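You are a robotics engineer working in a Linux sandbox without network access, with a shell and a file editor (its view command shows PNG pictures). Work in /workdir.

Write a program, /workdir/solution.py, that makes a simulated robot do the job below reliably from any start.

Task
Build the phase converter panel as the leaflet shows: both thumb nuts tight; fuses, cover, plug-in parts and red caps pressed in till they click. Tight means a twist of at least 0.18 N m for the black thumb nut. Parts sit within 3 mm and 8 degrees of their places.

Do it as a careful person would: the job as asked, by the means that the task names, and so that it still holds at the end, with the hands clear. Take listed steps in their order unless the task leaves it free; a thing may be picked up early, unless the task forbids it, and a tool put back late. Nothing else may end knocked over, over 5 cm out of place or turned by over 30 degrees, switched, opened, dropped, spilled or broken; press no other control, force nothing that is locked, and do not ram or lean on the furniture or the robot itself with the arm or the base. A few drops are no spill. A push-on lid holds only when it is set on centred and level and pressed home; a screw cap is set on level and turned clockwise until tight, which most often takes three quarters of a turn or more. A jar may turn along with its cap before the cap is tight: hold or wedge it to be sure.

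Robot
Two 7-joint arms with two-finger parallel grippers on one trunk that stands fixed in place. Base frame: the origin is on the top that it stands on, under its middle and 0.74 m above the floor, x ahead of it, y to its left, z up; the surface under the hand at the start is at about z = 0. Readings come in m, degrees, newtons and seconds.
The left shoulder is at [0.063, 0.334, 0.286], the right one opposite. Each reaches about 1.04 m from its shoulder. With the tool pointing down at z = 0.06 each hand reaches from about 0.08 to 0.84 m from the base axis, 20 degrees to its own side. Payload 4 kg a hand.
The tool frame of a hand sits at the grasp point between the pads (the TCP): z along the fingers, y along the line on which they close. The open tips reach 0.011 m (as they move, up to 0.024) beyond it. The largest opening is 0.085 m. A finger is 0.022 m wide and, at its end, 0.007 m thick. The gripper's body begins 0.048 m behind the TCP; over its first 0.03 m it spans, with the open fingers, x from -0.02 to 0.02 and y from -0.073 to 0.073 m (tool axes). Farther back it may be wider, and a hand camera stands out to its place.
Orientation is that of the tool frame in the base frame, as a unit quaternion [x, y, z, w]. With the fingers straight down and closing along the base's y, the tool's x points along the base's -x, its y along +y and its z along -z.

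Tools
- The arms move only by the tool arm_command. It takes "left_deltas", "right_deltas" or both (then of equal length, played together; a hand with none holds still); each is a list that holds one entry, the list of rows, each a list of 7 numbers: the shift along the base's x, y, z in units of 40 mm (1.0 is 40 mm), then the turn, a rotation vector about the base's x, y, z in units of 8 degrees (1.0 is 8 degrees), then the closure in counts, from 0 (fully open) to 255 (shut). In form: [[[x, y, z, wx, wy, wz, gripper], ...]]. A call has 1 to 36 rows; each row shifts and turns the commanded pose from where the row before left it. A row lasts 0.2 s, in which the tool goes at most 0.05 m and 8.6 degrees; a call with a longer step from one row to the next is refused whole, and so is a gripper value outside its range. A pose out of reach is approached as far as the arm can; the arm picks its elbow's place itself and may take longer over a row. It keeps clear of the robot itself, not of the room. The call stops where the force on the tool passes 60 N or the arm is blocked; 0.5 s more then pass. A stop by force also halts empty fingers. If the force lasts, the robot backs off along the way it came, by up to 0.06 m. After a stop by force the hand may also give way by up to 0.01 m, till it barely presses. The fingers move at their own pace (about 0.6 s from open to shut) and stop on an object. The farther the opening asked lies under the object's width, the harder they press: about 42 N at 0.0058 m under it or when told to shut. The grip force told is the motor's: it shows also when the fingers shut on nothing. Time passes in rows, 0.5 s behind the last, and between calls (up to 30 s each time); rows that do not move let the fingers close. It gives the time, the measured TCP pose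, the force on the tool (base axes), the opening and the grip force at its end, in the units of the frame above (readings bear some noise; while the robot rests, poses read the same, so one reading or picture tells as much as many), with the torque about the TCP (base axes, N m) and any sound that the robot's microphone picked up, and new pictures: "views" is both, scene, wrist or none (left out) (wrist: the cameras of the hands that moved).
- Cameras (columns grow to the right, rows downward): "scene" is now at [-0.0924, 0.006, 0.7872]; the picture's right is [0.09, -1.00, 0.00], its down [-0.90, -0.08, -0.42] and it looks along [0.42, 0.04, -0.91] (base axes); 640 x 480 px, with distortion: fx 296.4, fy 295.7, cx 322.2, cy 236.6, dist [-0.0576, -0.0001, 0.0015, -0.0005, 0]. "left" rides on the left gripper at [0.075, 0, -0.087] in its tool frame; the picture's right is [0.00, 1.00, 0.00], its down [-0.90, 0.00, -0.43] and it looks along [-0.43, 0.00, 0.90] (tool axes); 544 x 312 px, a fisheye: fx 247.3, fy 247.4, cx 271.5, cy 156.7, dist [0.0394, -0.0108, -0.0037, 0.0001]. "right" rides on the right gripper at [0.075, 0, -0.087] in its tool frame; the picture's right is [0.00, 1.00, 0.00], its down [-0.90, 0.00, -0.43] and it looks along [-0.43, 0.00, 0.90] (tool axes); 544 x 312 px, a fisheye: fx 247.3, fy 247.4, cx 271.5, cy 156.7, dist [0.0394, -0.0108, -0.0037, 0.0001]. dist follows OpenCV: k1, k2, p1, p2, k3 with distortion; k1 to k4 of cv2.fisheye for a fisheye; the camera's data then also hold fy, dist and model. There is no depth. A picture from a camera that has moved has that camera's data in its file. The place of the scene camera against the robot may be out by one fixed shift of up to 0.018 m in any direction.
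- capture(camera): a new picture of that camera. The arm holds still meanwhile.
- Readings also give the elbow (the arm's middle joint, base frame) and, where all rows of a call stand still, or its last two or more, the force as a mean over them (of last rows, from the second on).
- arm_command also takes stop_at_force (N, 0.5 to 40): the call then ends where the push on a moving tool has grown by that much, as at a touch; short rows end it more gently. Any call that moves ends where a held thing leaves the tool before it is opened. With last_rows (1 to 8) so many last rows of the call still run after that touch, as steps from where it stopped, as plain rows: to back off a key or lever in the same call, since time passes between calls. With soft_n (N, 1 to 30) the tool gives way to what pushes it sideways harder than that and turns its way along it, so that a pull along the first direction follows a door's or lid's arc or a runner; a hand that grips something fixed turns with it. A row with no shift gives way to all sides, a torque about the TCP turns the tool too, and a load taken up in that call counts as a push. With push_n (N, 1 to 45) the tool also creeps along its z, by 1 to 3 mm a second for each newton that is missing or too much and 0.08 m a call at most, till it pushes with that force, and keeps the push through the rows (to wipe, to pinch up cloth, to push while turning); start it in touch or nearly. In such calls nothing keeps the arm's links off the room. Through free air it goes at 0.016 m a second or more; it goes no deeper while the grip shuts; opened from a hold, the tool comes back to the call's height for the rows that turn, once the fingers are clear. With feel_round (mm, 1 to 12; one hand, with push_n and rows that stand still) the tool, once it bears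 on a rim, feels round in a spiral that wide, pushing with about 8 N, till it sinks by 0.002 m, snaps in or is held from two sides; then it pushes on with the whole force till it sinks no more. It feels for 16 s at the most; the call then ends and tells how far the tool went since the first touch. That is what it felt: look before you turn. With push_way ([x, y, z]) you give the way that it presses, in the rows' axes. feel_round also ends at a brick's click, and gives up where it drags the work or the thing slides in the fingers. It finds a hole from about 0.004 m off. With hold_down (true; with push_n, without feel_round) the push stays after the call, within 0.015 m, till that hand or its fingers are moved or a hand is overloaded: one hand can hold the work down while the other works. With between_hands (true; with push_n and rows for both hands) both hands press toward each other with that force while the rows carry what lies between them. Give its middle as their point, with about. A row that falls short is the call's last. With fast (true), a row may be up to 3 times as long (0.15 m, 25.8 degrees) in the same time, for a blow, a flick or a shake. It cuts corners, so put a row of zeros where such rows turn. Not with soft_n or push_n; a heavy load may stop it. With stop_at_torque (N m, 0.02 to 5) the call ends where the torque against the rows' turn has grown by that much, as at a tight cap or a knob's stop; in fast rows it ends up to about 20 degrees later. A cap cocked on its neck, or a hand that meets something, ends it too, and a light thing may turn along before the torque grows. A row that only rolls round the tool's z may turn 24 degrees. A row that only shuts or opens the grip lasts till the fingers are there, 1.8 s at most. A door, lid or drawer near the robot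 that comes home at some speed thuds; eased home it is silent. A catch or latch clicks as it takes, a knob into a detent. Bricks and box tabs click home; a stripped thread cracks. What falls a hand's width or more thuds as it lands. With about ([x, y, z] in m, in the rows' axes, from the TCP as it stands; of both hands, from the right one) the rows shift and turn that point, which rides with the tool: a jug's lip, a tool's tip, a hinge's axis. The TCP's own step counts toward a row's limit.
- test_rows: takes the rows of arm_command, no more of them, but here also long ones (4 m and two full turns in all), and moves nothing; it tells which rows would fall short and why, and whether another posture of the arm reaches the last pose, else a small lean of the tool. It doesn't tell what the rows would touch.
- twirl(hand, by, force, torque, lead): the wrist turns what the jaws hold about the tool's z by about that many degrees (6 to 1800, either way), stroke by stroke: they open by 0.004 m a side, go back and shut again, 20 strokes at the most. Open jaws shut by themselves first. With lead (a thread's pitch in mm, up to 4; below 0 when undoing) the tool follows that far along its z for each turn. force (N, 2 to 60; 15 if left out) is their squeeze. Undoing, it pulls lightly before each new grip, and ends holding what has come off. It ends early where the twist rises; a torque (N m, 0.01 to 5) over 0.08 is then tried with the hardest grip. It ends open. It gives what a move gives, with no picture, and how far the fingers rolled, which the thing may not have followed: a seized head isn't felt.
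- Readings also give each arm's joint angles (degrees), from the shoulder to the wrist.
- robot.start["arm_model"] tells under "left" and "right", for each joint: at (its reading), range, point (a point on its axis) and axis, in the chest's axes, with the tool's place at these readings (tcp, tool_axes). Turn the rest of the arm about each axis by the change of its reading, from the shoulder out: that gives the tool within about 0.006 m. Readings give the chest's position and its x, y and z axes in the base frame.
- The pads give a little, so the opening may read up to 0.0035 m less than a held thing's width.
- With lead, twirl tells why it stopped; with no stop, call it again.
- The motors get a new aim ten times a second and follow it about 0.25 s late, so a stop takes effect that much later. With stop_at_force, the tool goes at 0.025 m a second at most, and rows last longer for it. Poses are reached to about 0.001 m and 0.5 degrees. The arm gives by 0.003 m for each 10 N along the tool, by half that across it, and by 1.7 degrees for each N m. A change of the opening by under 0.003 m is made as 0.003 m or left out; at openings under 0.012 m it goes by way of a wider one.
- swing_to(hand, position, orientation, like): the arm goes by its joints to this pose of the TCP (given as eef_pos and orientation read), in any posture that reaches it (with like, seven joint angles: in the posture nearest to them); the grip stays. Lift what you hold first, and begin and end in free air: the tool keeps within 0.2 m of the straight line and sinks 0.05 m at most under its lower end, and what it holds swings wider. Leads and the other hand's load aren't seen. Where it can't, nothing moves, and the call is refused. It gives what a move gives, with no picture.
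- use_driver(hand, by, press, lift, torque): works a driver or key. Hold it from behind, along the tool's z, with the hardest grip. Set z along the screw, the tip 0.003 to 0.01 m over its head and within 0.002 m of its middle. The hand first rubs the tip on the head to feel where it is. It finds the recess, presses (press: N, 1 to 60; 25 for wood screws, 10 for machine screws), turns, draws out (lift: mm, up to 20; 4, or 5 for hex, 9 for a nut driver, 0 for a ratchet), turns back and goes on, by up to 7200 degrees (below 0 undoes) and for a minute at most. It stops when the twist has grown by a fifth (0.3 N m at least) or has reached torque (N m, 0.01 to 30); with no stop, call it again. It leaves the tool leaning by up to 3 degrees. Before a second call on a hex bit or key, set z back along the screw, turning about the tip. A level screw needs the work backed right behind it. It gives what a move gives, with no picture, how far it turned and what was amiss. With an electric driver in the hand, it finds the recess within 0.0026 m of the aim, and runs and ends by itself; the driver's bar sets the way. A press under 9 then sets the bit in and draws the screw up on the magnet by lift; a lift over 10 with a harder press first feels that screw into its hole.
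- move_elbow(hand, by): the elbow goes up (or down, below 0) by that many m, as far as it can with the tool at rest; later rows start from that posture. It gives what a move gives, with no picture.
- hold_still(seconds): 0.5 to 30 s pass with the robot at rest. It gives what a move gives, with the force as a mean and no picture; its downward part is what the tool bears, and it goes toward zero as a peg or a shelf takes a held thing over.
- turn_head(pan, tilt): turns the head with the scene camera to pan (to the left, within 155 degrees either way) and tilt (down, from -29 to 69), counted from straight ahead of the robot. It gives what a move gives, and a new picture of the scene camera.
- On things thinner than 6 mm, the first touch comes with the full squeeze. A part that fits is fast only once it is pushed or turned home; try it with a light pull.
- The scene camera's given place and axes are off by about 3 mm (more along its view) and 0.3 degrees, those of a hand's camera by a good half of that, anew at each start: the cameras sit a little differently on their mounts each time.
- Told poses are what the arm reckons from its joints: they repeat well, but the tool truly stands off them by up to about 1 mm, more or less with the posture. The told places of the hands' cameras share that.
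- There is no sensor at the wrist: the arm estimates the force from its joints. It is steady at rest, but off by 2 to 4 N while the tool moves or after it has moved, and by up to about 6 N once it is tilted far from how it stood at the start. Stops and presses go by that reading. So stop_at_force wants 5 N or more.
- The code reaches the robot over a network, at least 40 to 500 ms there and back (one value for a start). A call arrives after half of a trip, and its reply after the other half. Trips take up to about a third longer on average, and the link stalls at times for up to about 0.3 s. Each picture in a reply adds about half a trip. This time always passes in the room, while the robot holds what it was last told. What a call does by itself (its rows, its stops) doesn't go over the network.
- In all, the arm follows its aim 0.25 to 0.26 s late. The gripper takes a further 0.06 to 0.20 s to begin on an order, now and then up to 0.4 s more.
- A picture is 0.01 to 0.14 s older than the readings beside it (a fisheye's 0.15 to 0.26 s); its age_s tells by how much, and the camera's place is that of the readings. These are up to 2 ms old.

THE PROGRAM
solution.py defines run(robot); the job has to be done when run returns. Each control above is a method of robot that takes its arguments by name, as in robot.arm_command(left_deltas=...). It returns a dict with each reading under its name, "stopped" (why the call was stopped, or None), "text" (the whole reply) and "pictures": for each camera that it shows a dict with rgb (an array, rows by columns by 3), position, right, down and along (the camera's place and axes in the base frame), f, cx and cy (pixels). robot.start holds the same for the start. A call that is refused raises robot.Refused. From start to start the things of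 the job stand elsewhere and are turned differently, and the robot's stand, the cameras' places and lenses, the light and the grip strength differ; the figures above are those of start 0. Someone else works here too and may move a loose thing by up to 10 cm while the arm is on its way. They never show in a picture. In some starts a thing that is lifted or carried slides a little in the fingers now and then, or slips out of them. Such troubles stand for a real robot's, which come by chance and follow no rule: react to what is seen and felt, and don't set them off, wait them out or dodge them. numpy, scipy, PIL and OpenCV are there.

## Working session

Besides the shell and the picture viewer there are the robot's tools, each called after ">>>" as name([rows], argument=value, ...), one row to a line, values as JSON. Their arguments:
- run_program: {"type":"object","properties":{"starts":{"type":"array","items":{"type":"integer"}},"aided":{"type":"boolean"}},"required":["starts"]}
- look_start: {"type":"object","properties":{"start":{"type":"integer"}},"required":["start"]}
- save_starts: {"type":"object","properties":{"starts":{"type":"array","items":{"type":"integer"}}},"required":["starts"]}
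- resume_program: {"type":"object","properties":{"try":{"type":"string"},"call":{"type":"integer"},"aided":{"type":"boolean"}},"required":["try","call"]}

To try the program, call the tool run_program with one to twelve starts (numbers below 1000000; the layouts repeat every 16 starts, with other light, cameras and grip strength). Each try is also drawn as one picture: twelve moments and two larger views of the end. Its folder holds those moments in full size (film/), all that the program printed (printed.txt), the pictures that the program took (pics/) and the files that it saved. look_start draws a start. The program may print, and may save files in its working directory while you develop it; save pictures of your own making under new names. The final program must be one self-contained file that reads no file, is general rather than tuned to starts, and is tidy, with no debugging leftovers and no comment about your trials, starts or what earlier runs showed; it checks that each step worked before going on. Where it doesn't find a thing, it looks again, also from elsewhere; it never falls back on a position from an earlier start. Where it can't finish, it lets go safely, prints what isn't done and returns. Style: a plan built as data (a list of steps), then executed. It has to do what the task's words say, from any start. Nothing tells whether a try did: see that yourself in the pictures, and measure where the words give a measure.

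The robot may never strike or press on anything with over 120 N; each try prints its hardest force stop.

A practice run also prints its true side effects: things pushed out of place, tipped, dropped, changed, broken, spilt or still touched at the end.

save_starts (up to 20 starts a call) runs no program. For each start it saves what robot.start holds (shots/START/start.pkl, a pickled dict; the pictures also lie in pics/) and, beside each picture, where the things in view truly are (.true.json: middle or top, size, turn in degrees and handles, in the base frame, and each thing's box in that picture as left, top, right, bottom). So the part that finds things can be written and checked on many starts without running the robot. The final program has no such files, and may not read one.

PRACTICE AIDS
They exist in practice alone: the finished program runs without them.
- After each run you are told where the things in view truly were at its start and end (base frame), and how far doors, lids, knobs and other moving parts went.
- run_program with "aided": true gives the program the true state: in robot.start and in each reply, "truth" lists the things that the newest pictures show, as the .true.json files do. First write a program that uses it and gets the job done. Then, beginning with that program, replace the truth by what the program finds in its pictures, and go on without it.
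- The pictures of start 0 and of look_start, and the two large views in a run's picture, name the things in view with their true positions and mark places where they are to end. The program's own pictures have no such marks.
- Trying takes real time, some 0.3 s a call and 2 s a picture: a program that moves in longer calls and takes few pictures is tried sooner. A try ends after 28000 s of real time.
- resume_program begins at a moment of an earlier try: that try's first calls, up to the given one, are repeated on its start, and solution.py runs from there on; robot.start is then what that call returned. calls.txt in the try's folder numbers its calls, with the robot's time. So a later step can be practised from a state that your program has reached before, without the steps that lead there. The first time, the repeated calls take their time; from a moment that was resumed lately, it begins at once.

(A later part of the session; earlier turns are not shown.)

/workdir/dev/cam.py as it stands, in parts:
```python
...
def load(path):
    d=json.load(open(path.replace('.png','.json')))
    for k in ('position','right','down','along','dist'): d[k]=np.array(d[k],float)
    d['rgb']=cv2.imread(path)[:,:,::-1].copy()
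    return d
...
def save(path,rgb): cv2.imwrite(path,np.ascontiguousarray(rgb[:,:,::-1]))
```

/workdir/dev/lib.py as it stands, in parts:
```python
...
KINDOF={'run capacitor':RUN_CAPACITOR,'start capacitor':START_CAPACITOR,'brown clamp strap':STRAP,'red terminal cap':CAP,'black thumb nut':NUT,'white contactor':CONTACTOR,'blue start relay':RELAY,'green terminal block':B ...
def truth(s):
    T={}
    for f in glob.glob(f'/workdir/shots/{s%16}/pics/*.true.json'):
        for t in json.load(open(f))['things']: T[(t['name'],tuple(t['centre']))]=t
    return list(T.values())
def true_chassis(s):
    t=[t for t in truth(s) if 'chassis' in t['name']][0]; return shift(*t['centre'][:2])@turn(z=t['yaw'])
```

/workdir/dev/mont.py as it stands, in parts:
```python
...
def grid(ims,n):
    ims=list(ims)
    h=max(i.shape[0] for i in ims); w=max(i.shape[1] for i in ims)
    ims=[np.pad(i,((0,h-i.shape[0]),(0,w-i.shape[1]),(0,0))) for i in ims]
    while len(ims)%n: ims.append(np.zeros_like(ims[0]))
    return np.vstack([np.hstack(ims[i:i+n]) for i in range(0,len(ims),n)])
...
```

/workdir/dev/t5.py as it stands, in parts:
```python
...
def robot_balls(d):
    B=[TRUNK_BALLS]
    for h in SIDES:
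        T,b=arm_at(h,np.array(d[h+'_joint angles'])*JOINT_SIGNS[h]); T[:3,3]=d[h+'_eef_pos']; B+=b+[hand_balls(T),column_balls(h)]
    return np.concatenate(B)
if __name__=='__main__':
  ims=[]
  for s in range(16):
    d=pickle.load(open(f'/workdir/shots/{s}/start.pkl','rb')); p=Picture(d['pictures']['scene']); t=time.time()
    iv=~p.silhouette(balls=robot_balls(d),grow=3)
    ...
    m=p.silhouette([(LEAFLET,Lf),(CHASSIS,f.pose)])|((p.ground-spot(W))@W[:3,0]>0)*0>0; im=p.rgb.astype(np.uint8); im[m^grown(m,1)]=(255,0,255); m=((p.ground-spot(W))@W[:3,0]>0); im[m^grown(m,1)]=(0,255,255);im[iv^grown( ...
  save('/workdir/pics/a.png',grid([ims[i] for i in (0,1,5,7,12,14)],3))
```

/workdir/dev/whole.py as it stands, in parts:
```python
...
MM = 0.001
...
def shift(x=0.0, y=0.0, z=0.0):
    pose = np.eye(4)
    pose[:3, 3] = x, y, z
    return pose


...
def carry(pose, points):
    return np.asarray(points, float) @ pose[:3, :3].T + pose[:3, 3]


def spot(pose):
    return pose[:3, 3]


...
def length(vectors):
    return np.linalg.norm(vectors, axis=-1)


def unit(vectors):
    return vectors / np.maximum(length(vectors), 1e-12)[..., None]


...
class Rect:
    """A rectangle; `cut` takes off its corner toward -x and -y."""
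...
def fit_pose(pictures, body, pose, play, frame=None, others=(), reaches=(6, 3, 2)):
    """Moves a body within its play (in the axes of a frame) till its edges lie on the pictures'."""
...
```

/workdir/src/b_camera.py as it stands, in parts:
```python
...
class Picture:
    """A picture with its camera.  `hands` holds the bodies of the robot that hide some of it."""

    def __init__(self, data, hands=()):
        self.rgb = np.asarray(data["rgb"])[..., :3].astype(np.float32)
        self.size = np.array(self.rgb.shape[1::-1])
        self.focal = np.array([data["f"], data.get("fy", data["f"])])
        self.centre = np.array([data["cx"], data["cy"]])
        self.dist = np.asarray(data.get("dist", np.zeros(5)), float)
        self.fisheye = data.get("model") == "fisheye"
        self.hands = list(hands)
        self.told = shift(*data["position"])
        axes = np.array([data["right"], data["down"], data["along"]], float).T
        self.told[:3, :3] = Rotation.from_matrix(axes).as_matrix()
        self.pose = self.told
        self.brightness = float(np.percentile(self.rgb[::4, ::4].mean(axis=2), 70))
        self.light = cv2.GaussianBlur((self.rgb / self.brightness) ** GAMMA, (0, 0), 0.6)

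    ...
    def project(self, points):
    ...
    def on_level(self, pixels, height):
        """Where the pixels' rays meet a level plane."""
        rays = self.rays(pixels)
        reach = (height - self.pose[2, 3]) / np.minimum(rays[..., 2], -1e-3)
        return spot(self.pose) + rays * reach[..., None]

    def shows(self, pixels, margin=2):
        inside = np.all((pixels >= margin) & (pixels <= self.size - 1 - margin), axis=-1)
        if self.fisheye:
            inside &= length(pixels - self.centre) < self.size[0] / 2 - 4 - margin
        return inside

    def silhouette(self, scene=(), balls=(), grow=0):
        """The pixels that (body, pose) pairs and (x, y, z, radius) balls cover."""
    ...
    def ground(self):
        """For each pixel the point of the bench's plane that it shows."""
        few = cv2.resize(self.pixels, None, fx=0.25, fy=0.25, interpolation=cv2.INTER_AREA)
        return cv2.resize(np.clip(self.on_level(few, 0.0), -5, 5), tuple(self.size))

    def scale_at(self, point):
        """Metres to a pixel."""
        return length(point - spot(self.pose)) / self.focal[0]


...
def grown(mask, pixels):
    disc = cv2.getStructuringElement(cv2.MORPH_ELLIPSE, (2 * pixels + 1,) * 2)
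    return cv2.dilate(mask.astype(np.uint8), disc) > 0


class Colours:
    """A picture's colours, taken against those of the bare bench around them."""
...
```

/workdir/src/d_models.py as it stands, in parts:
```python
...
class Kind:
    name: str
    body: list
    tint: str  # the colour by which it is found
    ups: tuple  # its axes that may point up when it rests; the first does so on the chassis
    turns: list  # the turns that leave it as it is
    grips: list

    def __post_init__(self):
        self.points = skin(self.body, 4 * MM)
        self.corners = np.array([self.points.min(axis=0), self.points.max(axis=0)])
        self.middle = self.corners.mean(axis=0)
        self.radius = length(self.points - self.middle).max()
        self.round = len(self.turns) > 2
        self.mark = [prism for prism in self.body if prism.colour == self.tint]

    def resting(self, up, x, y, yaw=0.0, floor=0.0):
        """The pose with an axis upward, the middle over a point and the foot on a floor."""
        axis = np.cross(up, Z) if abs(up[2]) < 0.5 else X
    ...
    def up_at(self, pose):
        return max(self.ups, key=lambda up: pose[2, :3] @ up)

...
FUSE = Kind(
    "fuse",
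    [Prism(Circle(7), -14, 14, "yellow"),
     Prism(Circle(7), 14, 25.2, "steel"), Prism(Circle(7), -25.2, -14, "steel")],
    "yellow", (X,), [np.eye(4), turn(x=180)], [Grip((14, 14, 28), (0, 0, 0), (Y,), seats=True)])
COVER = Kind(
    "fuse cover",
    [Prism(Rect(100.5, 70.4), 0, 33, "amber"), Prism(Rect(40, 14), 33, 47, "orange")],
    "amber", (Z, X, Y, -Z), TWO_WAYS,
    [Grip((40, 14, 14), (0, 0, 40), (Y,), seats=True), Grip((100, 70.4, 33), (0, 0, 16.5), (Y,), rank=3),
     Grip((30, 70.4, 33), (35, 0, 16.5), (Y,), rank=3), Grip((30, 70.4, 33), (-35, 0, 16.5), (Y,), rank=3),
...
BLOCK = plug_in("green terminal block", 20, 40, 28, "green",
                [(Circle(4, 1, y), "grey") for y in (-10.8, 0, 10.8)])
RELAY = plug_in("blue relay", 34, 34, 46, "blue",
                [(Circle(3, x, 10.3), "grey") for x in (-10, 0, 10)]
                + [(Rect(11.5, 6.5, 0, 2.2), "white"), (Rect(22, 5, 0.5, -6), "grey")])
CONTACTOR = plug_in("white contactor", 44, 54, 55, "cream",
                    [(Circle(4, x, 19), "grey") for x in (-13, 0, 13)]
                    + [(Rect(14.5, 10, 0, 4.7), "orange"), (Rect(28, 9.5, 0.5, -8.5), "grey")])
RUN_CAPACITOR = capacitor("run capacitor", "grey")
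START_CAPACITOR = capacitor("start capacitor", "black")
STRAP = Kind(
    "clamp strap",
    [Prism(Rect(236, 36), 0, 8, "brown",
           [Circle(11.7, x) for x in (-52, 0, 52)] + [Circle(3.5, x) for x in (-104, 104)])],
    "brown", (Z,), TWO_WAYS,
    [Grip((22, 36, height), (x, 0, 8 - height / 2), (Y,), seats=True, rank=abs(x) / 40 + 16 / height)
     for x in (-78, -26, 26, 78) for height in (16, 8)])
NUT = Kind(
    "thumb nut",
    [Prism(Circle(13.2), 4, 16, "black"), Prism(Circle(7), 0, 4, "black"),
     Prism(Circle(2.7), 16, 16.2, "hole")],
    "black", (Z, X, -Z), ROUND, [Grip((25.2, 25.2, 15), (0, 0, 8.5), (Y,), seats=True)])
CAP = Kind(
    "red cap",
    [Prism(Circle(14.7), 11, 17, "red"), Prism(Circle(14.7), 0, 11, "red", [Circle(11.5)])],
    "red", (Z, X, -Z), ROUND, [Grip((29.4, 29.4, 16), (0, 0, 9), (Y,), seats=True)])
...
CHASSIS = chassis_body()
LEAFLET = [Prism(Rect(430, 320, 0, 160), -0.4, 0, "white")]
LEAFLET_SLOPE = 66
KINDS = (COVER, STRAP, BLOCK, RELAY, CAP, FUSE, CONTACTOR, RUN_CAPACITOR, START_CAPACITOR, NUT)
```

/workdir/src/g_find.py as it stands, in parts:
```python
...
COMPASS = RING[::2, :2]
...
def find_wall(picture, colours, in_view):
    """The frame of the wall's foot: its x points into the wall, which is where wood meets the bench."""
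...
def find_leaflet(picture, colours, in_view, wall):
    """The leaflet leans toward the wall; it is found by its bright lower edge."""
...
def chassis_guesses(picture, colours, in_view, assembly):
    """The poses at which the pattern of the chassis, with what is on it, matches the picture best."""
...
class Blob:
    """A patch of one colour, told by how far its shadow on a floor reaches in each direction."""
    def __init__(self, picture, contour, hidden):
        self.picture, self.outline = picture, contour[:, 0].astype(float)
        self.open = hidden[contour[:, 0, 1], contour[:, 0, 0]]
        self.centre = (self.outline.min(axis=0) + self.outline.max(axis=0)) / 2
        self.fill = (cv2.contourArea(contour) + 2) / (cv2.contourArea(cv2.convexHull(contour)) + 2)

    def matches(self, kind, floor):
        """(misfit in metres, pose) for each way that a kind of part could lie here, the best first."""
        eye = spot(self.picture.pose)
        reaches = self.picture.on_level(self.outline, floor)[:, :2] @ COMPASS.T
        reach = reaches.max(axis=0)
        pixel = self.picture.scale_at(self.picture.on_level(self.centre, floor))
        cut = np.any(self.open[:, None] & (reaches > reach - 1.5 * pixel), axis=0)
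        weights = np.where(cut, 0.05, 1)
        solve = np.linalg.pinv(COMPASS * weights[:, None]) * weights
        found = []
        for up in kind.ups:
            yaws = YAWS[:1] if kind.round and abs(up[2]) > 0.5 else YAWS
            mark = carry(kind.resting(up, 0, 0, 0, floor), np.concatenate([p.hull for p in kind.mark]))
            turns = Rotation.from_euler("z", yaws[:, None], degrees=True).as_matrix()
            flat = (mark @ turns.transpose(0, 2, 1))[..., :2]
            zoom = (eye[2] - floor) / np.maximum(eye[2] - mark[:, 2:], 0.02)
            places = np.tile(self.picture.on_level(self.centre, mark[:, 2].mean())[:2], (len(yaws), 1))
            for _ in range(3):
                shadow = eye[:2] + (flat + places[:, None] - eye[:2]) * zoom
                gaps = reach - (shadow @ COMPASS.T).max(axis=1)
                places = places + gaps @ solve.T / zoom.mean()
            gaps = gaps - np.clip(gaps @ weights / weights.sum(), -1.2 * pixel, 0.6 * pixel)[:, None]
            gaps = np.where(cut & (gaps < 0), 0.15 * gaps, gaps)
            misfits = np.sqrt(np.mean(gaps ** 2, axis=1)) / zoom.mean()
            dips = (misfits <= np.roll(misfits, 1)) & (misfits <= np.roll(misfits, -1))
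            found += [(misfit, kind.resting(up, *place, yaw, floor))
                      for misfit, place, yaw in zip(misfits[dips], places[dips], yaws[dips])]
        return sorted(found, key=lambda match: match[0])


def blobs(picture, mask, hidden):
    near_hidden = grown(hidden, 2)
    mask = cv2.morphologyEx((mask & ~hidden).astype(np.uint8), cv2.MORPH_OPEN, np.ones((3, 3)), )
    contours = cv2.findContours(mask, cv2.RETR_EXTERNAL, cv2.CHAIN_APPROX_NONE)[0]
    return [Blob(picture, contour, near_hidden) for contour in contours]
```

```bash
cd /workdir && python - <<'E'
s=open('src/d_models.py').read()
s=s.replace('Rect(430, 320, 0, 160), -0.4','Rect(422, 308, 0, 154), -0.4').replace('LEAFLET_SLOPE = 66','LEAFLET_SLOPE = 65')
s=s.replace('''    grips: list

    def __post''','''    grips: list
    floors: tuple = (0.0,)  # the heights at which it may lie

    def __post''')
s=s.replace('''for height in (16, 8)])''','''for height in (16, 8)], floors=(0.012, 0.0))''')
s=s.replace('''KINDS = (COVER, STRAP, BLOCK, RELAY, CAP, FUSE, CONTACTOR, RUN_CAPACITOR, START_CAPACITOR, NUT)
''','''KINDS_BY_TINT = {"amber": [COVER], "brown": [STRAP], "green": [BLOCK], "blue": [RELAY], "red": [CAP],
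                 "yellow": [FUSE], "cream": [CONTACTOR, RUN_CAPACITOR], "black": [NUT]}
''')
open('src/d_models.py','w').write(s)
s=open('src/b_camera.py').read()
s=s.replace('''    """A picture with its camera.  `hands` holds the bodies of the robot that hide some of it."""

    def __init__(self, data, hands=()):''','''    """A picture with its camera.  `hands` and `balls` hold what of the robot may hide some of it."""

    def __init__(self, data, hands=(), balls=()):''').replace("self.hands = list(hands)","self.hands, self.balls = list(hands), balls")
open('src/b_camera.py','w').write(s)
s=open('src/g_find.py').read()
s=s.replace('''        self.fill = (cv2.contourArea(contour) + 2) / (cv2.contourArea(cv2.convexHull(contour)) + 2)
''','''        self.area = cv2.contourArea(contour) + len(contour) / 2

    def size(self, height):
        """Its area in square metres, were it so high above the bench."""
        return self.area * self.picture.scale_at(self.picture.on_level(self.centre, height)) ** 2
''')
a=s.index('def blobs(')
s=s[:a]+'''def blobs(picture, mask, hidden):
    mask = cv2.morphologyEx(mask.astype(np.uint8), cv2.MORPH_OPEN, np.ones((3, 3)))
    contours = cv2.findContours(mask, cv2.RETR_EXTERNAL, cv2.CHAIN_APPROX_NONE)[0]
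    near_hidden = grown(hidden, 2)
    return [Blob(picture, contour, near_hidden) for contour in contours]


'''
open('src/g_find.py','w').write(s)
s=open('src/d_models.py').read()
s=s.replace('''        self.mark = [prism for prism in self.body if prism.colour == self.tint]
''','''        self.mark = [prism for prism in self.body if prism.colour == self.tint]
        self.mark_points = np.concatenate([prism.hull for prism in self.mark])
        self.mark_size = np.prod(np.sort(np.ptp(self.mark_points, axis=0))[1:])
''')
open('src/d_models.py','w').write(s)
s=open('src/g_find.py').read()
s=s.replace("np.concatenate([p.hull for p in kind.mark])","kind.mark_points")
open('src/g_find.py','w').write(s)
E
cat > src/h_world.py <<'E'
# ---------------------------------------------------------------------------------------------
# What is known of the bench
# ---------------------------------------------------------------------------------------------

CELL = 0.005
CELLS = np.dstack([*np.mgrid[-0.3:1.0:CELL, -0.9:0.9:CELL], np.zeros((260, 360))])
UNSEEN, BARE, CLUTTERED = 0, 1, 2


@dataclass(eq=False)
class Thing:
    """A loose part as far as it is known."""
    kind: Kind
    pose: np.ndarray
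    blur: float  # how far off its pose may be
    guesses: tuple = ()  # the poses that its patch of colour allows
    sure: bool = False  # whether a close look has shown which way round it lies

    @property
    def middle(self):
        return carry(self.pose, self.kind.middle)


class World:
    def __init__(self):
        self.wall = self.leaflet = self.chassis = None
        self.seated = []  # (kind, pose on the chassis)
        self.loose = []
        self.mistakes = []  # (kind, place) of patches that turned out to be something else
        self.ground = np.full(CELLS.shape[:2], UNSEEN)

    def assembly(self, chassis=None):
        chassis = self.chassis if chassis is None else chassis
        return [(CHASSIS, chassis)] + [(kind.body, chassis @ seat) for kind, seat in self.seated]

    def bodies(self, without=None):
        return self.assembly() + [(thing.kind.body, thing.pose) for thing in self.loose if thing is not without]

    def all_of(self, kind):
        return [thing for thing in self.loose if thing.kind is kind]

    def see_room(self, picture):
        """Finds the wall, the leaflet and the chassis in a picture from the head."""
        in_view = ~picture.silhouette(balls=picture.balls, grow=3)
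        colours = Colours(picture, in_view & (length(picture.ground - [0.25, 0, 0]) < 0.45))
        self.wall = find_wall(picture, colours, in_view)
        self.leaflet = find_leaflet(picture, colours, in_view, self.wall).pose
        seated = self.assembly(np.eye(4))
        fits = [fit_pose([picture], CHASSIS, guess, (8, 8, 10, 0, 0, 3), None, self.assembly(guess)[1:], (4, 2, 2))
                for guess in chassis_guesses(picture, colours, in_view, seated)]
        return max(fits, key=lambda fit: fit.score)

    def see(self, picture):
        """Brings the loose parts and the map of the bare bench up to date with a picture."""
        eye = spot(picture.pose)
        slant = length(picture.ground[..., :2] - eye[:2]) / eye[2]
        outside = ~picture.shows(picture.pixels) | (slant > 1.9) | (length(picture.ground) > 1.05)
        outside |= (picture.ground - spot(self.wall)) @ self.wall[:3, 0] > -0.01
        outside |= picture.silhouette([(LEAFLET, self.leaflet), *self.assembly()], grow=3)
        hidden = outside | picture.silhouette(picture.hands, picture.balls, grow=2)
        colours = Colours(picture, ~hidden)
        found, taken = [], np.zeros_like(hidden)
        for tint, kinds in KINDS_BY_TINT.items():
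            barred = (hidden if tint in ("cream", "black") else outside) | taken
            patches = blobs(picture, colours.tint(tint) & ~barred, hidden | taken)
            for blob in sorted(patches, key=lambda blob: -blob.area):
                thing = self._named(blob, kinds, colours)
                if thing and not taken[tuple(blob.centre[::-1].astype(int))]:
                    found.append(thing)
                    taken |= picture.silhouette([(thing.kind.body, thing.pose)], grow=2)
        self._track(picture, found, colours, hidden)
        self._map(picture, colours, hidden)

    def _named(self, blob, kinds, colours):
        """The part that a patch of colour is, or None."""
        picture, best = blob.picture, None
        for kind in kinds:
            if not 0.25 < blob.size(kind.mark[0].high) / kind.mark_size < 3.2:
                continue
            matches = sorted((match for floor in kind.floors for match in blob.matches(kind, floor)),
                             key=lambda match: match[0])
            usual = next(match for match in matches if kind.up_at(match[1]) is kind.ups[0])
            pixel = picture.scale_at(spot(usual[1]))
            misfit, pose = usual if usual[0] < matches[0][0] + 0.4 * pixel and kind.round else matches[0]
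            if misfit < 0.5 * pixel + 0.02 * kind.radius + 0.8 * MM and (not best or misfit < best[0]):
                guesses = tuple(pose for other, pose in matches if other < misfit + pixel + 2 * MM)
                best = misfit, Thing(kind, pose, 1.5 * (misfit + pixel), guesses)
        thing = best and best[1]
        if thing and thing.kind is RUN_CAPACITOR:
            can = picture.silhouette([(thing.kind.body[:1], thing.pose)]) & ~colours.tint("cream")
            if can.any() and colours.tint("black")[can].mean() > 0.3:
                thing.kind = START_CAPACITOR
        wrong = thing and any(kind is thing.kind and length(place - thing.middle) < 0.02
                              for kind, place in self.mistakes)
        return None if wrong else thing

    def _track(self, picture, found, colours, hidden):
        """Keeps what was known unless the picture shows it better, or shows that it is gone."""
        for old in list(self.loose):
            same = [new for new in found if new.kind.tint == old.kind.tint
                    and length(new.middle - old.middle) < 0.012 + old.blur + new.blur]
            if same:
                new = min(same, key=lambda new: length(new.middle - old.middle))
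                found.remove(new)
                if new.blur < old.blur or length(new.middle - old.middle) > old.blur + 2 * new.blur:
                    old.kind, old.pose, old.blur, old.sure = new.kind, new.pose, new.blur, False
                old.guesses = new.guesses if new.kind is old.kind else ()
                continue
            due = picture.silhouette([(old.kind.mark, old.pose)])
            nearer = [(other.kind.body, other.pose) for other in self.loose + found
                      if other is not old and other.middle[2] > old.middle[2] - 0.01]
            plain = due & ~hidden & ~picture.silhouette(nearer, grow=1)
            if plain.sum() > max(12, 0.6 * due.sum()) and colours.tint(old.kind.tint)[plain].mean() < 0.15:
                self.loose.remove(old)
        self.loose += found

    def _map(self, picture, colours, hidden):
        parts = picture.silhouette([(thing.kind.body, thing.pose) for thing in self.loose], grow=4)
        odd = cv2.medianBlur((~colours.tint("bench") & ~parts & ~hidden).astype(np.uint8), 3)
        state = np.where(hidden | parts, UNSEEN, BARE + odd).astype(np.uint8)
        pixels = picture.project(CELLS)
        shown = picture.shows(pixels) & ((CELLS - spot(picture.pose)) @ picture.pose[:3, 2] > 0)
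        column, row = np.round(pixels[shown]).astype(int).T
        self.ground[shown] = np.where(state[row, column] == UNSEEN, self.ground[shown], state[row, column])


E
cat > dev/t6.py <<'E'
from t5 import *
def show_world(p,w,k=1):
    im=cv2.resize(p.rgb,None,fx=k,fy=k,interpolation=cv2.INTER_CUBIC).clip(0,255).astype(np.uint8)
    px=p.project(CELLS[w.ground==CLUTTERED])
    for q in px[p.shows(px)]: im[int(q[1]*k),int(q[0]*k)]=(255,0,255)
    for t in w.loose:
        for pr in t.kind.body[:3]:
            cv2.polylines(im,[cv2.convexHull(np.round(((p.project(carry(t.pose,pr.hull))+.5)*k-.5)*8).astype(np.int32))],True,(0,255,255),1,cv2.LINE_AA,3)
        cv2.putText(im,t.kind.name[:7],tuple((p.project(t.middle)*k+[8,-8]).astype(int)),0,0.4,(255,255,0),1)
    return im
def compare(s,w,only=None):
    out=[]; used=set(); E=[]
    for t in truth(s):
        if t['name'] not in KINDOF: continue
        c=[x for x in w.loose if x.kind is KINDOF[t['name']] and length(x.middle-t['centre'])<.03]
        if not c:
            if only is None or (t['name'],t['centre']) in only: out.append('-'+t['name'][:9]+str(t['centre'][:2]))
        else:
            x=min(c,key=lambda x:length(x.middle-t['centre'])); used.add(x); E.append(length(x.middle-t['centre']))
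            if abs(x.middle[2]-t['centre'][2])>.003: out.append('z:'+t['name'][:9])
    out+=['+'+x.kind.name[:9]+str(np.round(x.middle[:2],2).tolist()) for x in w.loose if x not in used and x.kind is not COVER]
    return f'cover {len(w.all_of(COVER))} err {np.median(E or [0])/MM:.1f}/{np.max(E or [0])/MM:.1f} '+' '.join(out)
def start_world(s):
    d=pickle.load(open(f'/workdir/shots/{s}/start.pkl','rb')); p=Picture(d['pictures']['scene'],balls=robot_balls(d)); w=World()
    f=w.see_room(p); C=true_chassis(s); p.pose=shift(*(spot(C)-spot(f.pose)))@p.told; w.see_room(p); w.chassis=C; return d,p,w
if __name__=='__main__':
  ims=[]
  for s in range(16):
    d,p,w=start_world(s); t=time.time(); w.see(p); print(s,round(time.time()-t,2),compare(s,w)); im=show_world(p,w,2)[120:660,200:1080]
    if str(s) in sys.argv: ims.append(im)
    pickle.dump((w.wall,w.leaflet,w.chassis,p.pose),open(f'w{s}.pkl','wb'))
  if ims: save('/workdir/pics/a.png',grid(ims,2))
E
cd dev && python t6.py 1 4 12 14
```

```text
0 0.18 cover 0 err 1.6/10.2 -start cap[0.438, 0.24] -run capac[0.193, 0.492] -red termi[0.341, 0.594] -white con[0.459, -0.394] -cartridge[0.474, 0.001] +green ter[0.28, 0.76] +red cap[0.24, 0.75] +fuse[0.27, -0.57] +run capac[0.48, 0.29] +thumb nut[-0.35, 0.27] +thumb nut[-0.33, 0.11] +thumb nut[-0.34, 0.26] +thumb nut[-0.33, 0.13] +thumb nut[-0.28, -0.54] +thumb nut[-0.42, 0.69]
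1 0.14 cover 0 err 2.9/7.5 -start cap[0.404, 0.428] -run capac[0.343, 0.296] -brown cla[0.157, 0.394] -white con[0.403, 0.018] z:green ter +red cap[0.19, 0.81] +fuse[0.14, -0.68] +run capac[0.38, 0.35] +run capac[0.48, 0.44] +thumb nut[-0.2, -0.5] +thumb nut[-0.38, 0.17]
2 0.23 cover 0 err 2.7/15.2 -start cap[0.361, 0.532] -run capac[0.398, 0.445] z:brown cla z:white con z:green ter +fuse[0.27, -0.57] +run capac[0.46, 0.46] +run capac[0.38, 0.6] +run capac[0.48, -0.62] +thumb nut[-0.27, 0.18] +thumb nut[-0.29, 0.21] +thumb nut[-0.26, 0.2] +thumb nut[-0.2, 0.16] +thumb nut[-0.34, 0.28] +thumb nut[-0.3, 0.13] +thumb nut[-0.15, 0.1] +thumb nut[-0.17, 0.1]
3 0.13 cover 1 err 2.4/7.8 -start cap[0.488, 0.156] -white con[0.376, -0.197] z:green ter +green ter[0.28, 0.66] +fuse[0.28, -0.68] +fuse[0.2, -0.77] +thumb nut[-0.23, 0.65] +thumb nut[-0.11, 0.27]
4 0.16 cover 0 err 2.5/6.2 -start cap[0.364, 0.248] -run capac[0.48, 0.358] -brown cla[0.285, 0.224] -black thu[0.148, -0.382] -white con[0.437, -0.33] -cartridge[0.455, -0.121] +green ter[0.28, 0.56] +green ter[0.28, 0.61] +red cap[0.24, 0.56] +run capac[0.41, 0.24] +run capac[0.53, 0.43] +thumb nut[-0.23, -0.53] +thumb nut[-0.26, -0.47] +thumb nut[-0.3, -0.39] +thumb nut[0.7, 0.71]
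5 0.15 cover 0 err 1.5/5.8 -start cap[0.474, -0.002] -black thu[0.128, -0.089] -white con[0.17, -0.33] +green ter[0.28, 0.6] +fuse[0.29, -0.89] +fuse[0.05, -0.85] +thumb nut[-0.48, -0.52] +thumb nut[-0.3, -0.73] +thumb nut[0.67, 0.75] +thumb nut[-0.26, -0.77]
6 0.13 cover 0 err 1.8/5.0 -run capac[0.462, 0.391] -start cap[0.485, 0.215] -run capac[0.528, 0.513] -white con[0.451, -0.086] +fuse[0.27, -0.57] +run capac[0.48, 0.44] +run capac[0.62, 0.56] +thumb nut[-0.19, -0.62]
7 0.15 cover 0 err 2.0/24.9 -run capac[0.435, 0.428] z:brown cla z:white con z:green ter -cartridge[0.375, -0.274] +green ter[0.28, 0.6] +red cap[0.24, 0.61] +fuse[0.07, -0.84] +fuse[0.09, -0.79] +fuse[0.28, -0.88] +fuse[0.11, -0.83] +fuse[0.05, -0.79] +run capac[0.52, 0.46] +thumb nut[-0.3, -0.53] +thumb nut[-0.28, -0.77]
8 0.13 cover 0 err 3.6/13.6 -run capac[0.539, 0.387] -start cap[0.512, 0.197] -run capac[0.347, 0.442] z:brown cla -white con[0.474, -0.487] +fuse[0.08, -0.73] +run capac[0.36, 0.51] +run capac[0.62, 0.41] +run capac[0.5, -0.73] +thumb nut[-0.23, -0.5] +thumb nut[-0.2, -0.46]
9 0.14 cover 0 err 2.3/14.4 -run capac[0.393, 0.33] -run capac[0.478, 0.298] z:brown cla -white con[0.35, 0.049] z:green ter -cartridge[0.354, -0.046] +fuse[0.27, -0.67] +fuse[0.19, -0.77] +run capac[0.43, 0.39] +run capac[0.53, 0.36] +thumb nut[-0.3, -0.71] +thumb nut[-0.21, -0.71] +thumb nut[-0.24, -0.74]
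10 0.15 cover 0 err 2.3/25.9 -run capac[0.437, 0.037] -run capac[0.315, 0.321] z:brown cla z:white con -cartridge[0.534, -0.279] +green ter[0.23, 0.89] +fuse[0.22, -0.78] +fuse[0.14, -0.66] +run capac[0.39, 0.34] +thumb nut[-0.15, 0.2] +thumb nut[-0.28, 0.13] +thumb nut[-0.32, 0.19]
11 0.13 cover 0 err 5.0/13.5 z:brown cla -white con[0.555, -0.429] z:green ter +fuse[0.23, -0.88] +thumb nut[-0.32, -0.53]
12 0.15 cover 0 err 1.8/13.7 -run capac[0.468, -0.131] -white con[0.488, -0.394] z:green ter z:cartridge +green ter[0.28, 0.55] +fuse[0.28, -0.78] +fuse[0.28, -0.93] +thumb nut[0.27, -0.85] +thumb nut[-0.05, 0.28]
13 0.17 cover 0 err 3.7/12.3 -start cap[0.366, 0.42] -run capac[0.458, 0.621] -brown cla[0.247, 0.535] z:white con z:blue star z:green ter +fuse[0.28, -0.47] +run capac[0.4, 0.49] +thumb nut[-0.39, 0.61] +thumb nut[-0.33, 0.31] +thumb nut[-0.17, 0.76] +thumb nut[-0.15, 0.79]
14 0.22 cover 1 err 1.8/23.0 -run capac[0.558, 0.224] -start cap[0.475, 0.618] -run capac[0.819, 0.354] z:brown cla -white con[0.329, 0.094] -cartridge[0.51, 0.149] +fuse[-0.06, -0.19] +run capac[0.63, 0.21] +run capac[0.92, 0.36] +thumb nut[-0.37, 0.59] +thumb nut[-0.01, 0.46] +thumb nut[-0.34, 0.65] +thumb nut[-0.23, 0.74] +thumb nut[0.02, 0.45] +thumb nut[0.2, 1.02]
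15 0.16 cover 1 err 3.6/17.7 -run capac[0.412, 0.275] -start cap[0.458, 0.519] z:white con +fuse[0.28, -0.58] +fuse[0.19, -0.72] +run capac[0.45, 0.33] +run capac[0.52, 0.54] +thumb nut[-0.22, 0.29] +thumb nut[-0.23, 0.25] +thumb nut[-0.22, 0.22]
```

View /workdir/pics/a.png

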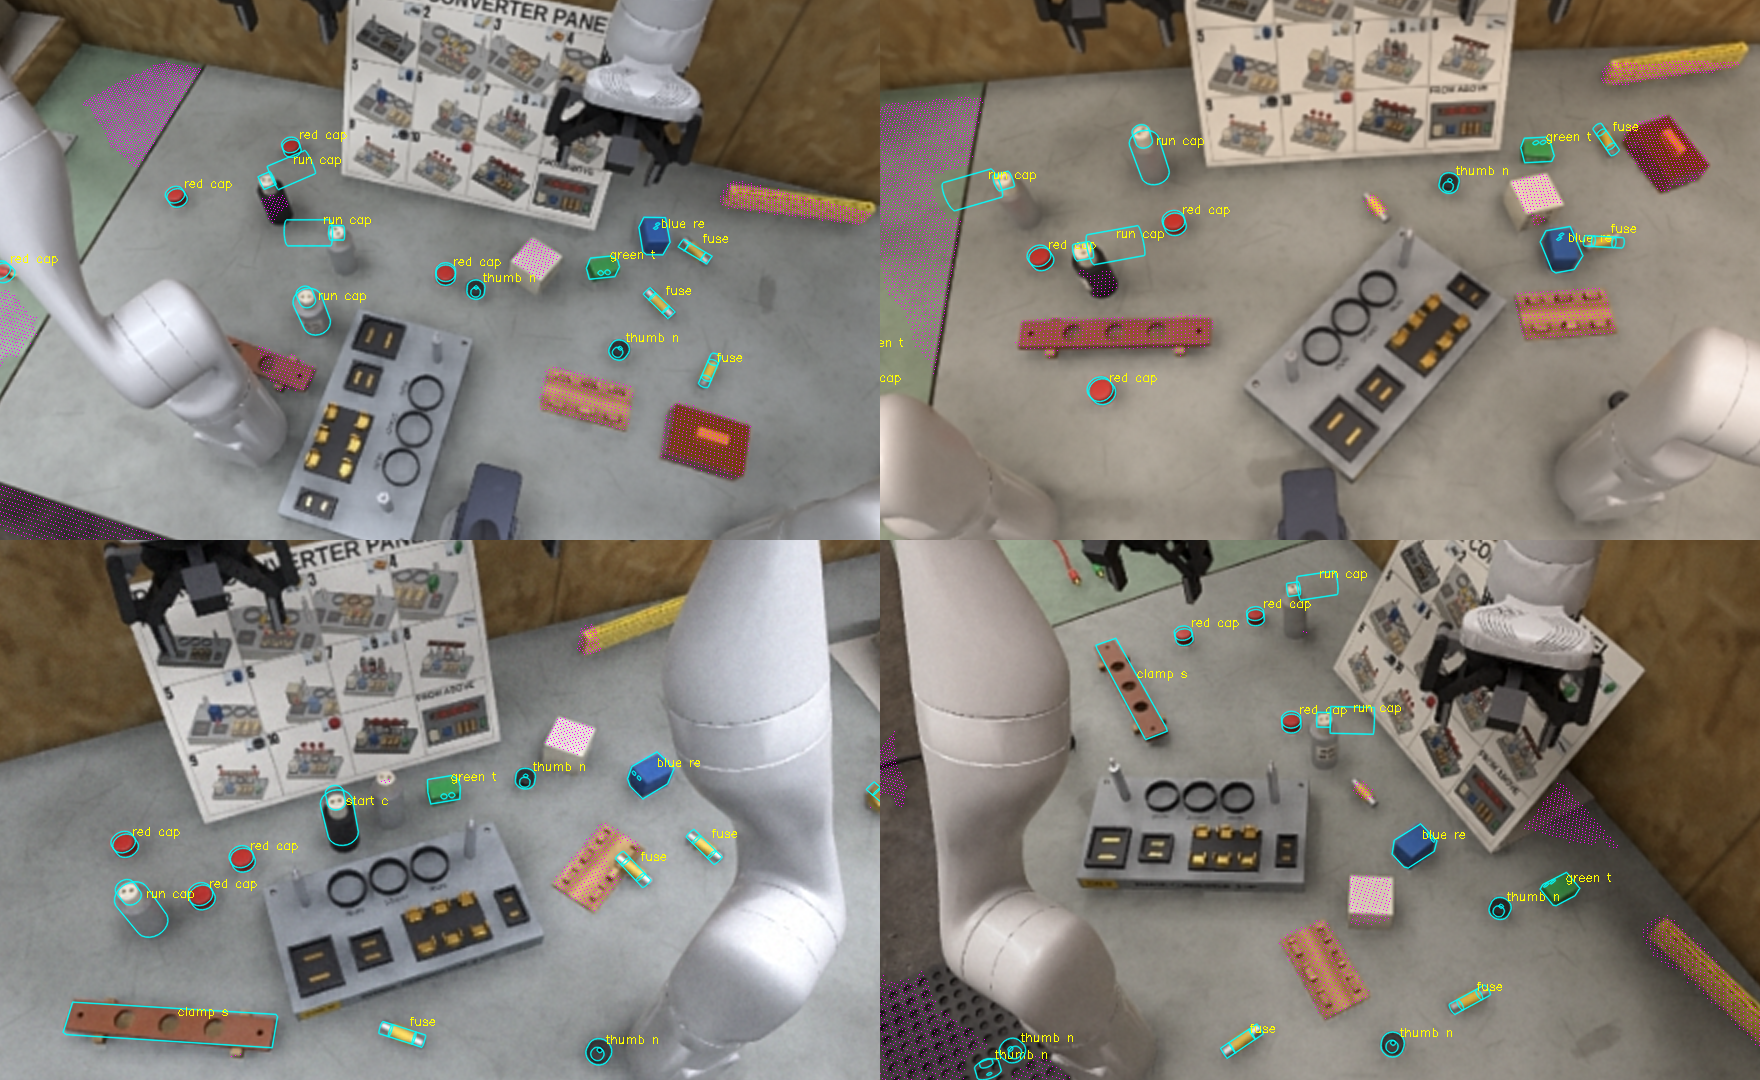

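```bash
cd /workdir && python - <<'E'
s=open('src/g_find.py').read()
s=s.replace('''        weights = np.where(cut, 0.05, 1)
''','''        if kind.tint == "cream":  # its sides are too like the bench to count on
            cut |= COMPASS @ unit(eye - self.picture.on_level(self.centre, floor))[:2] > 0.15
        weights = np.where(cut, 0.1, 1)
''')
s=s.replace("-1.2 * pixel, 0.6 * pixel)","-pixel, pixel)")
s=s.replace('''    def size(self, height):''','''    def lies_on(self, bench, hidden):
        """The share of its surroundings, where these are in view, that is bare bench."""
        ring = self.outline + 5 * unit(self.outline - self.centre)
        column, row = np.clip(np.round(ring), 0, self.picture.size - 1).astype(int).T
        return (np.sum(bench[row, column] & ~hidden[row, column]) + 1) / (np.sum(~hidden[row, column]) + 2)

    def size(self, height):''')
open('src/g_find.py','w').write(s)
s=open('src/d_models.py').read()
s=s.replace('''[prism for prism in self.body if prism.colour == self.tint]''','''[prism for prism in self.body if prism.colour in (self.tint, "orange")]''')
open('src/d_models.py','w').write(s)
s=open('src/h_world.py').read()
a=s.index("        for kind in kinds:\n            if not 0.25"); b=s.index("        thing = best and best[1]")
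s=s[:a]+'''        for kind in kinds:
            if not 0.25 < blob.size(kind.mark[0].high) / kind.mark_size < 3.2:
                continue
            pixel = picture.scale_at(picture.on_level(blob.centre, kind.mark[0].high))
            matches = [(misfit, pose, floor > 0 if len(kind.floors) > 1 else kind.up_at(pose) is kind.ups[0])
                       for floor in kind.floors for misfit, pose in blob.matches(kind, floor)]
            bonus = 0 if len(kind.turns) == 1 else 0.7 * pixel + 0.5 * MM
            misfit, pose, _ = min(matches, key=lambda match: match[0] - bonus * match[2])
            leeway = pixel + (0.05 if kind is NUT else 0.1) * kind.radius
            if misfit < leeway and (not best or misfit / leeway < best[0]):
                guesses = tuple(pose for other, pose, _ in matches if other < misfit + pixel + 2 * MM)
                best = misfit / leeway, Thing(kind, pose, 1.5 * (misfit + pixel), guesses)
'''+s[b:]
s=s.replace('''                thing = self._named(blob, kinds, colours)
''','''                alone = blob.lies_on(bench, hidden | taken) > (0.6 if tint == "black" else 0.25)
                thing = alone and self._named(blob, kinds, colours)
''').replace("found, taken = [], np.zeros_like(hidden)",'found, taken, bench = [], np.zeros_like(hidden), colours.tint("bench")')
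s=s.replace('''        outside |= (picture.ground - spot(self.wall)) @ self.wall[:3, 0] > -0.01
''','''        outside |= np.abs((picture.ground - spot(self.wall) / 2) @ self.wall[:3, 0] + 0.06) > length(spot(self.wall)) / 2 + 0.05
''')
open('src/h_world.py','w').write(s)
E
cd dev && python t6.py 0 7 10 13
```

```text
0 0.13 cover 1 err 1.3/10.0 -run capac[0.193, 0.492] -red termi[0.341, 0.594] z:white con +fuse[0.27, -0.57] +run capac[0.48, -0.62]
1 0.13 cover 1 err 2.9/6.6 z:white con z:green ter +red cap[0.19, 0.81] +fuse[0.14, -0.68]
2 0.13 cover 1 err 2.7/6.2 z:white con z:green ter +fuse[0.27, -0.57] +run capac[0.48, -0.62]
3 0.13 cover 1 err 2.4/7.7 -start cap[0.488, 0.156] z:green ter +green ter[0.28, 0.66] +fuse[0.28, -0.68] +fuse[0.2, -0.77]
4 0.13 cover 1 err 2.4/6.2 -black thu[0.148, -0.382] +green ter[0.28, 0.56] +green ter[0.28, 0.61] +red cap[0.24, 0.56]
5 0.13 cover 1 err 1.3/6.2 -start cap[0.474, -0.002] -black thu[0.128, -0.089] z:white con +green ter[0.28, 0.6] +fuse[0.29, -0.89] +fuse[0.05, -0.85]
6 0.14 cover 1 err 2.1/5.5 -start cap[0.485, 0.215] z:white con +fuse[0.27, -0.57]
7 0.13 cover 0 err 1.5/12.2 z:green ter +green ter[0.28, 0.6] +red cap[0.24, 0.61] +fuse[0.28, -0.88] +fuse[0.04, -0.84]
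8 0.12 cover 1 err 3.9/8.8 -start cap[0.512, 0.197] +fuse[0.07, -0.74] +run capac[0.5, -0.72]
9 0.13 cover 1 err 1.8/13.3 z:white con z:green ter +fuse[0.27, -0.67] +fuse[0.19, -0.77]
10 0.13 cover 1 err 2.3/13.7 -run capac[0.437, 0.037] z:white con +fuse[0.22, -0.78] +fuse[0.14, -0.66]
11 0.13 cover 0 err 2.4/6.1 z:green ter +fuse[0.23, -0.88] +fuse[0.14, -0.87]
12 0.14 cover 0 err 2.2/6.6 -run capac[0.468, -0.131] z:green ter z:cartridge +green ter[0.28, 0.55] +fuse[0.28, -0.78] +fuse[0.28, -0.93] +run capac[0.33, -0.82] +thumb nut[0.27, -0.85] +thumb nut[-0.05, 0.28]
13 0.12 cover 1 err 3.5/6.2 -run capac[0.458, 0.621] z:white con z:blue star z:green ter +fuse[0.28, -0.47]
14 0.12 cover 1 err 2.4/7.8 -start cap[0.475, 0.618] z:white con +fuse[-0.06, -0.19]
15 0.13 cover 1 err 3.3/10.0 z:white con +fuse[0.28, -0.58] +fuse[0.19, -0.72]
```

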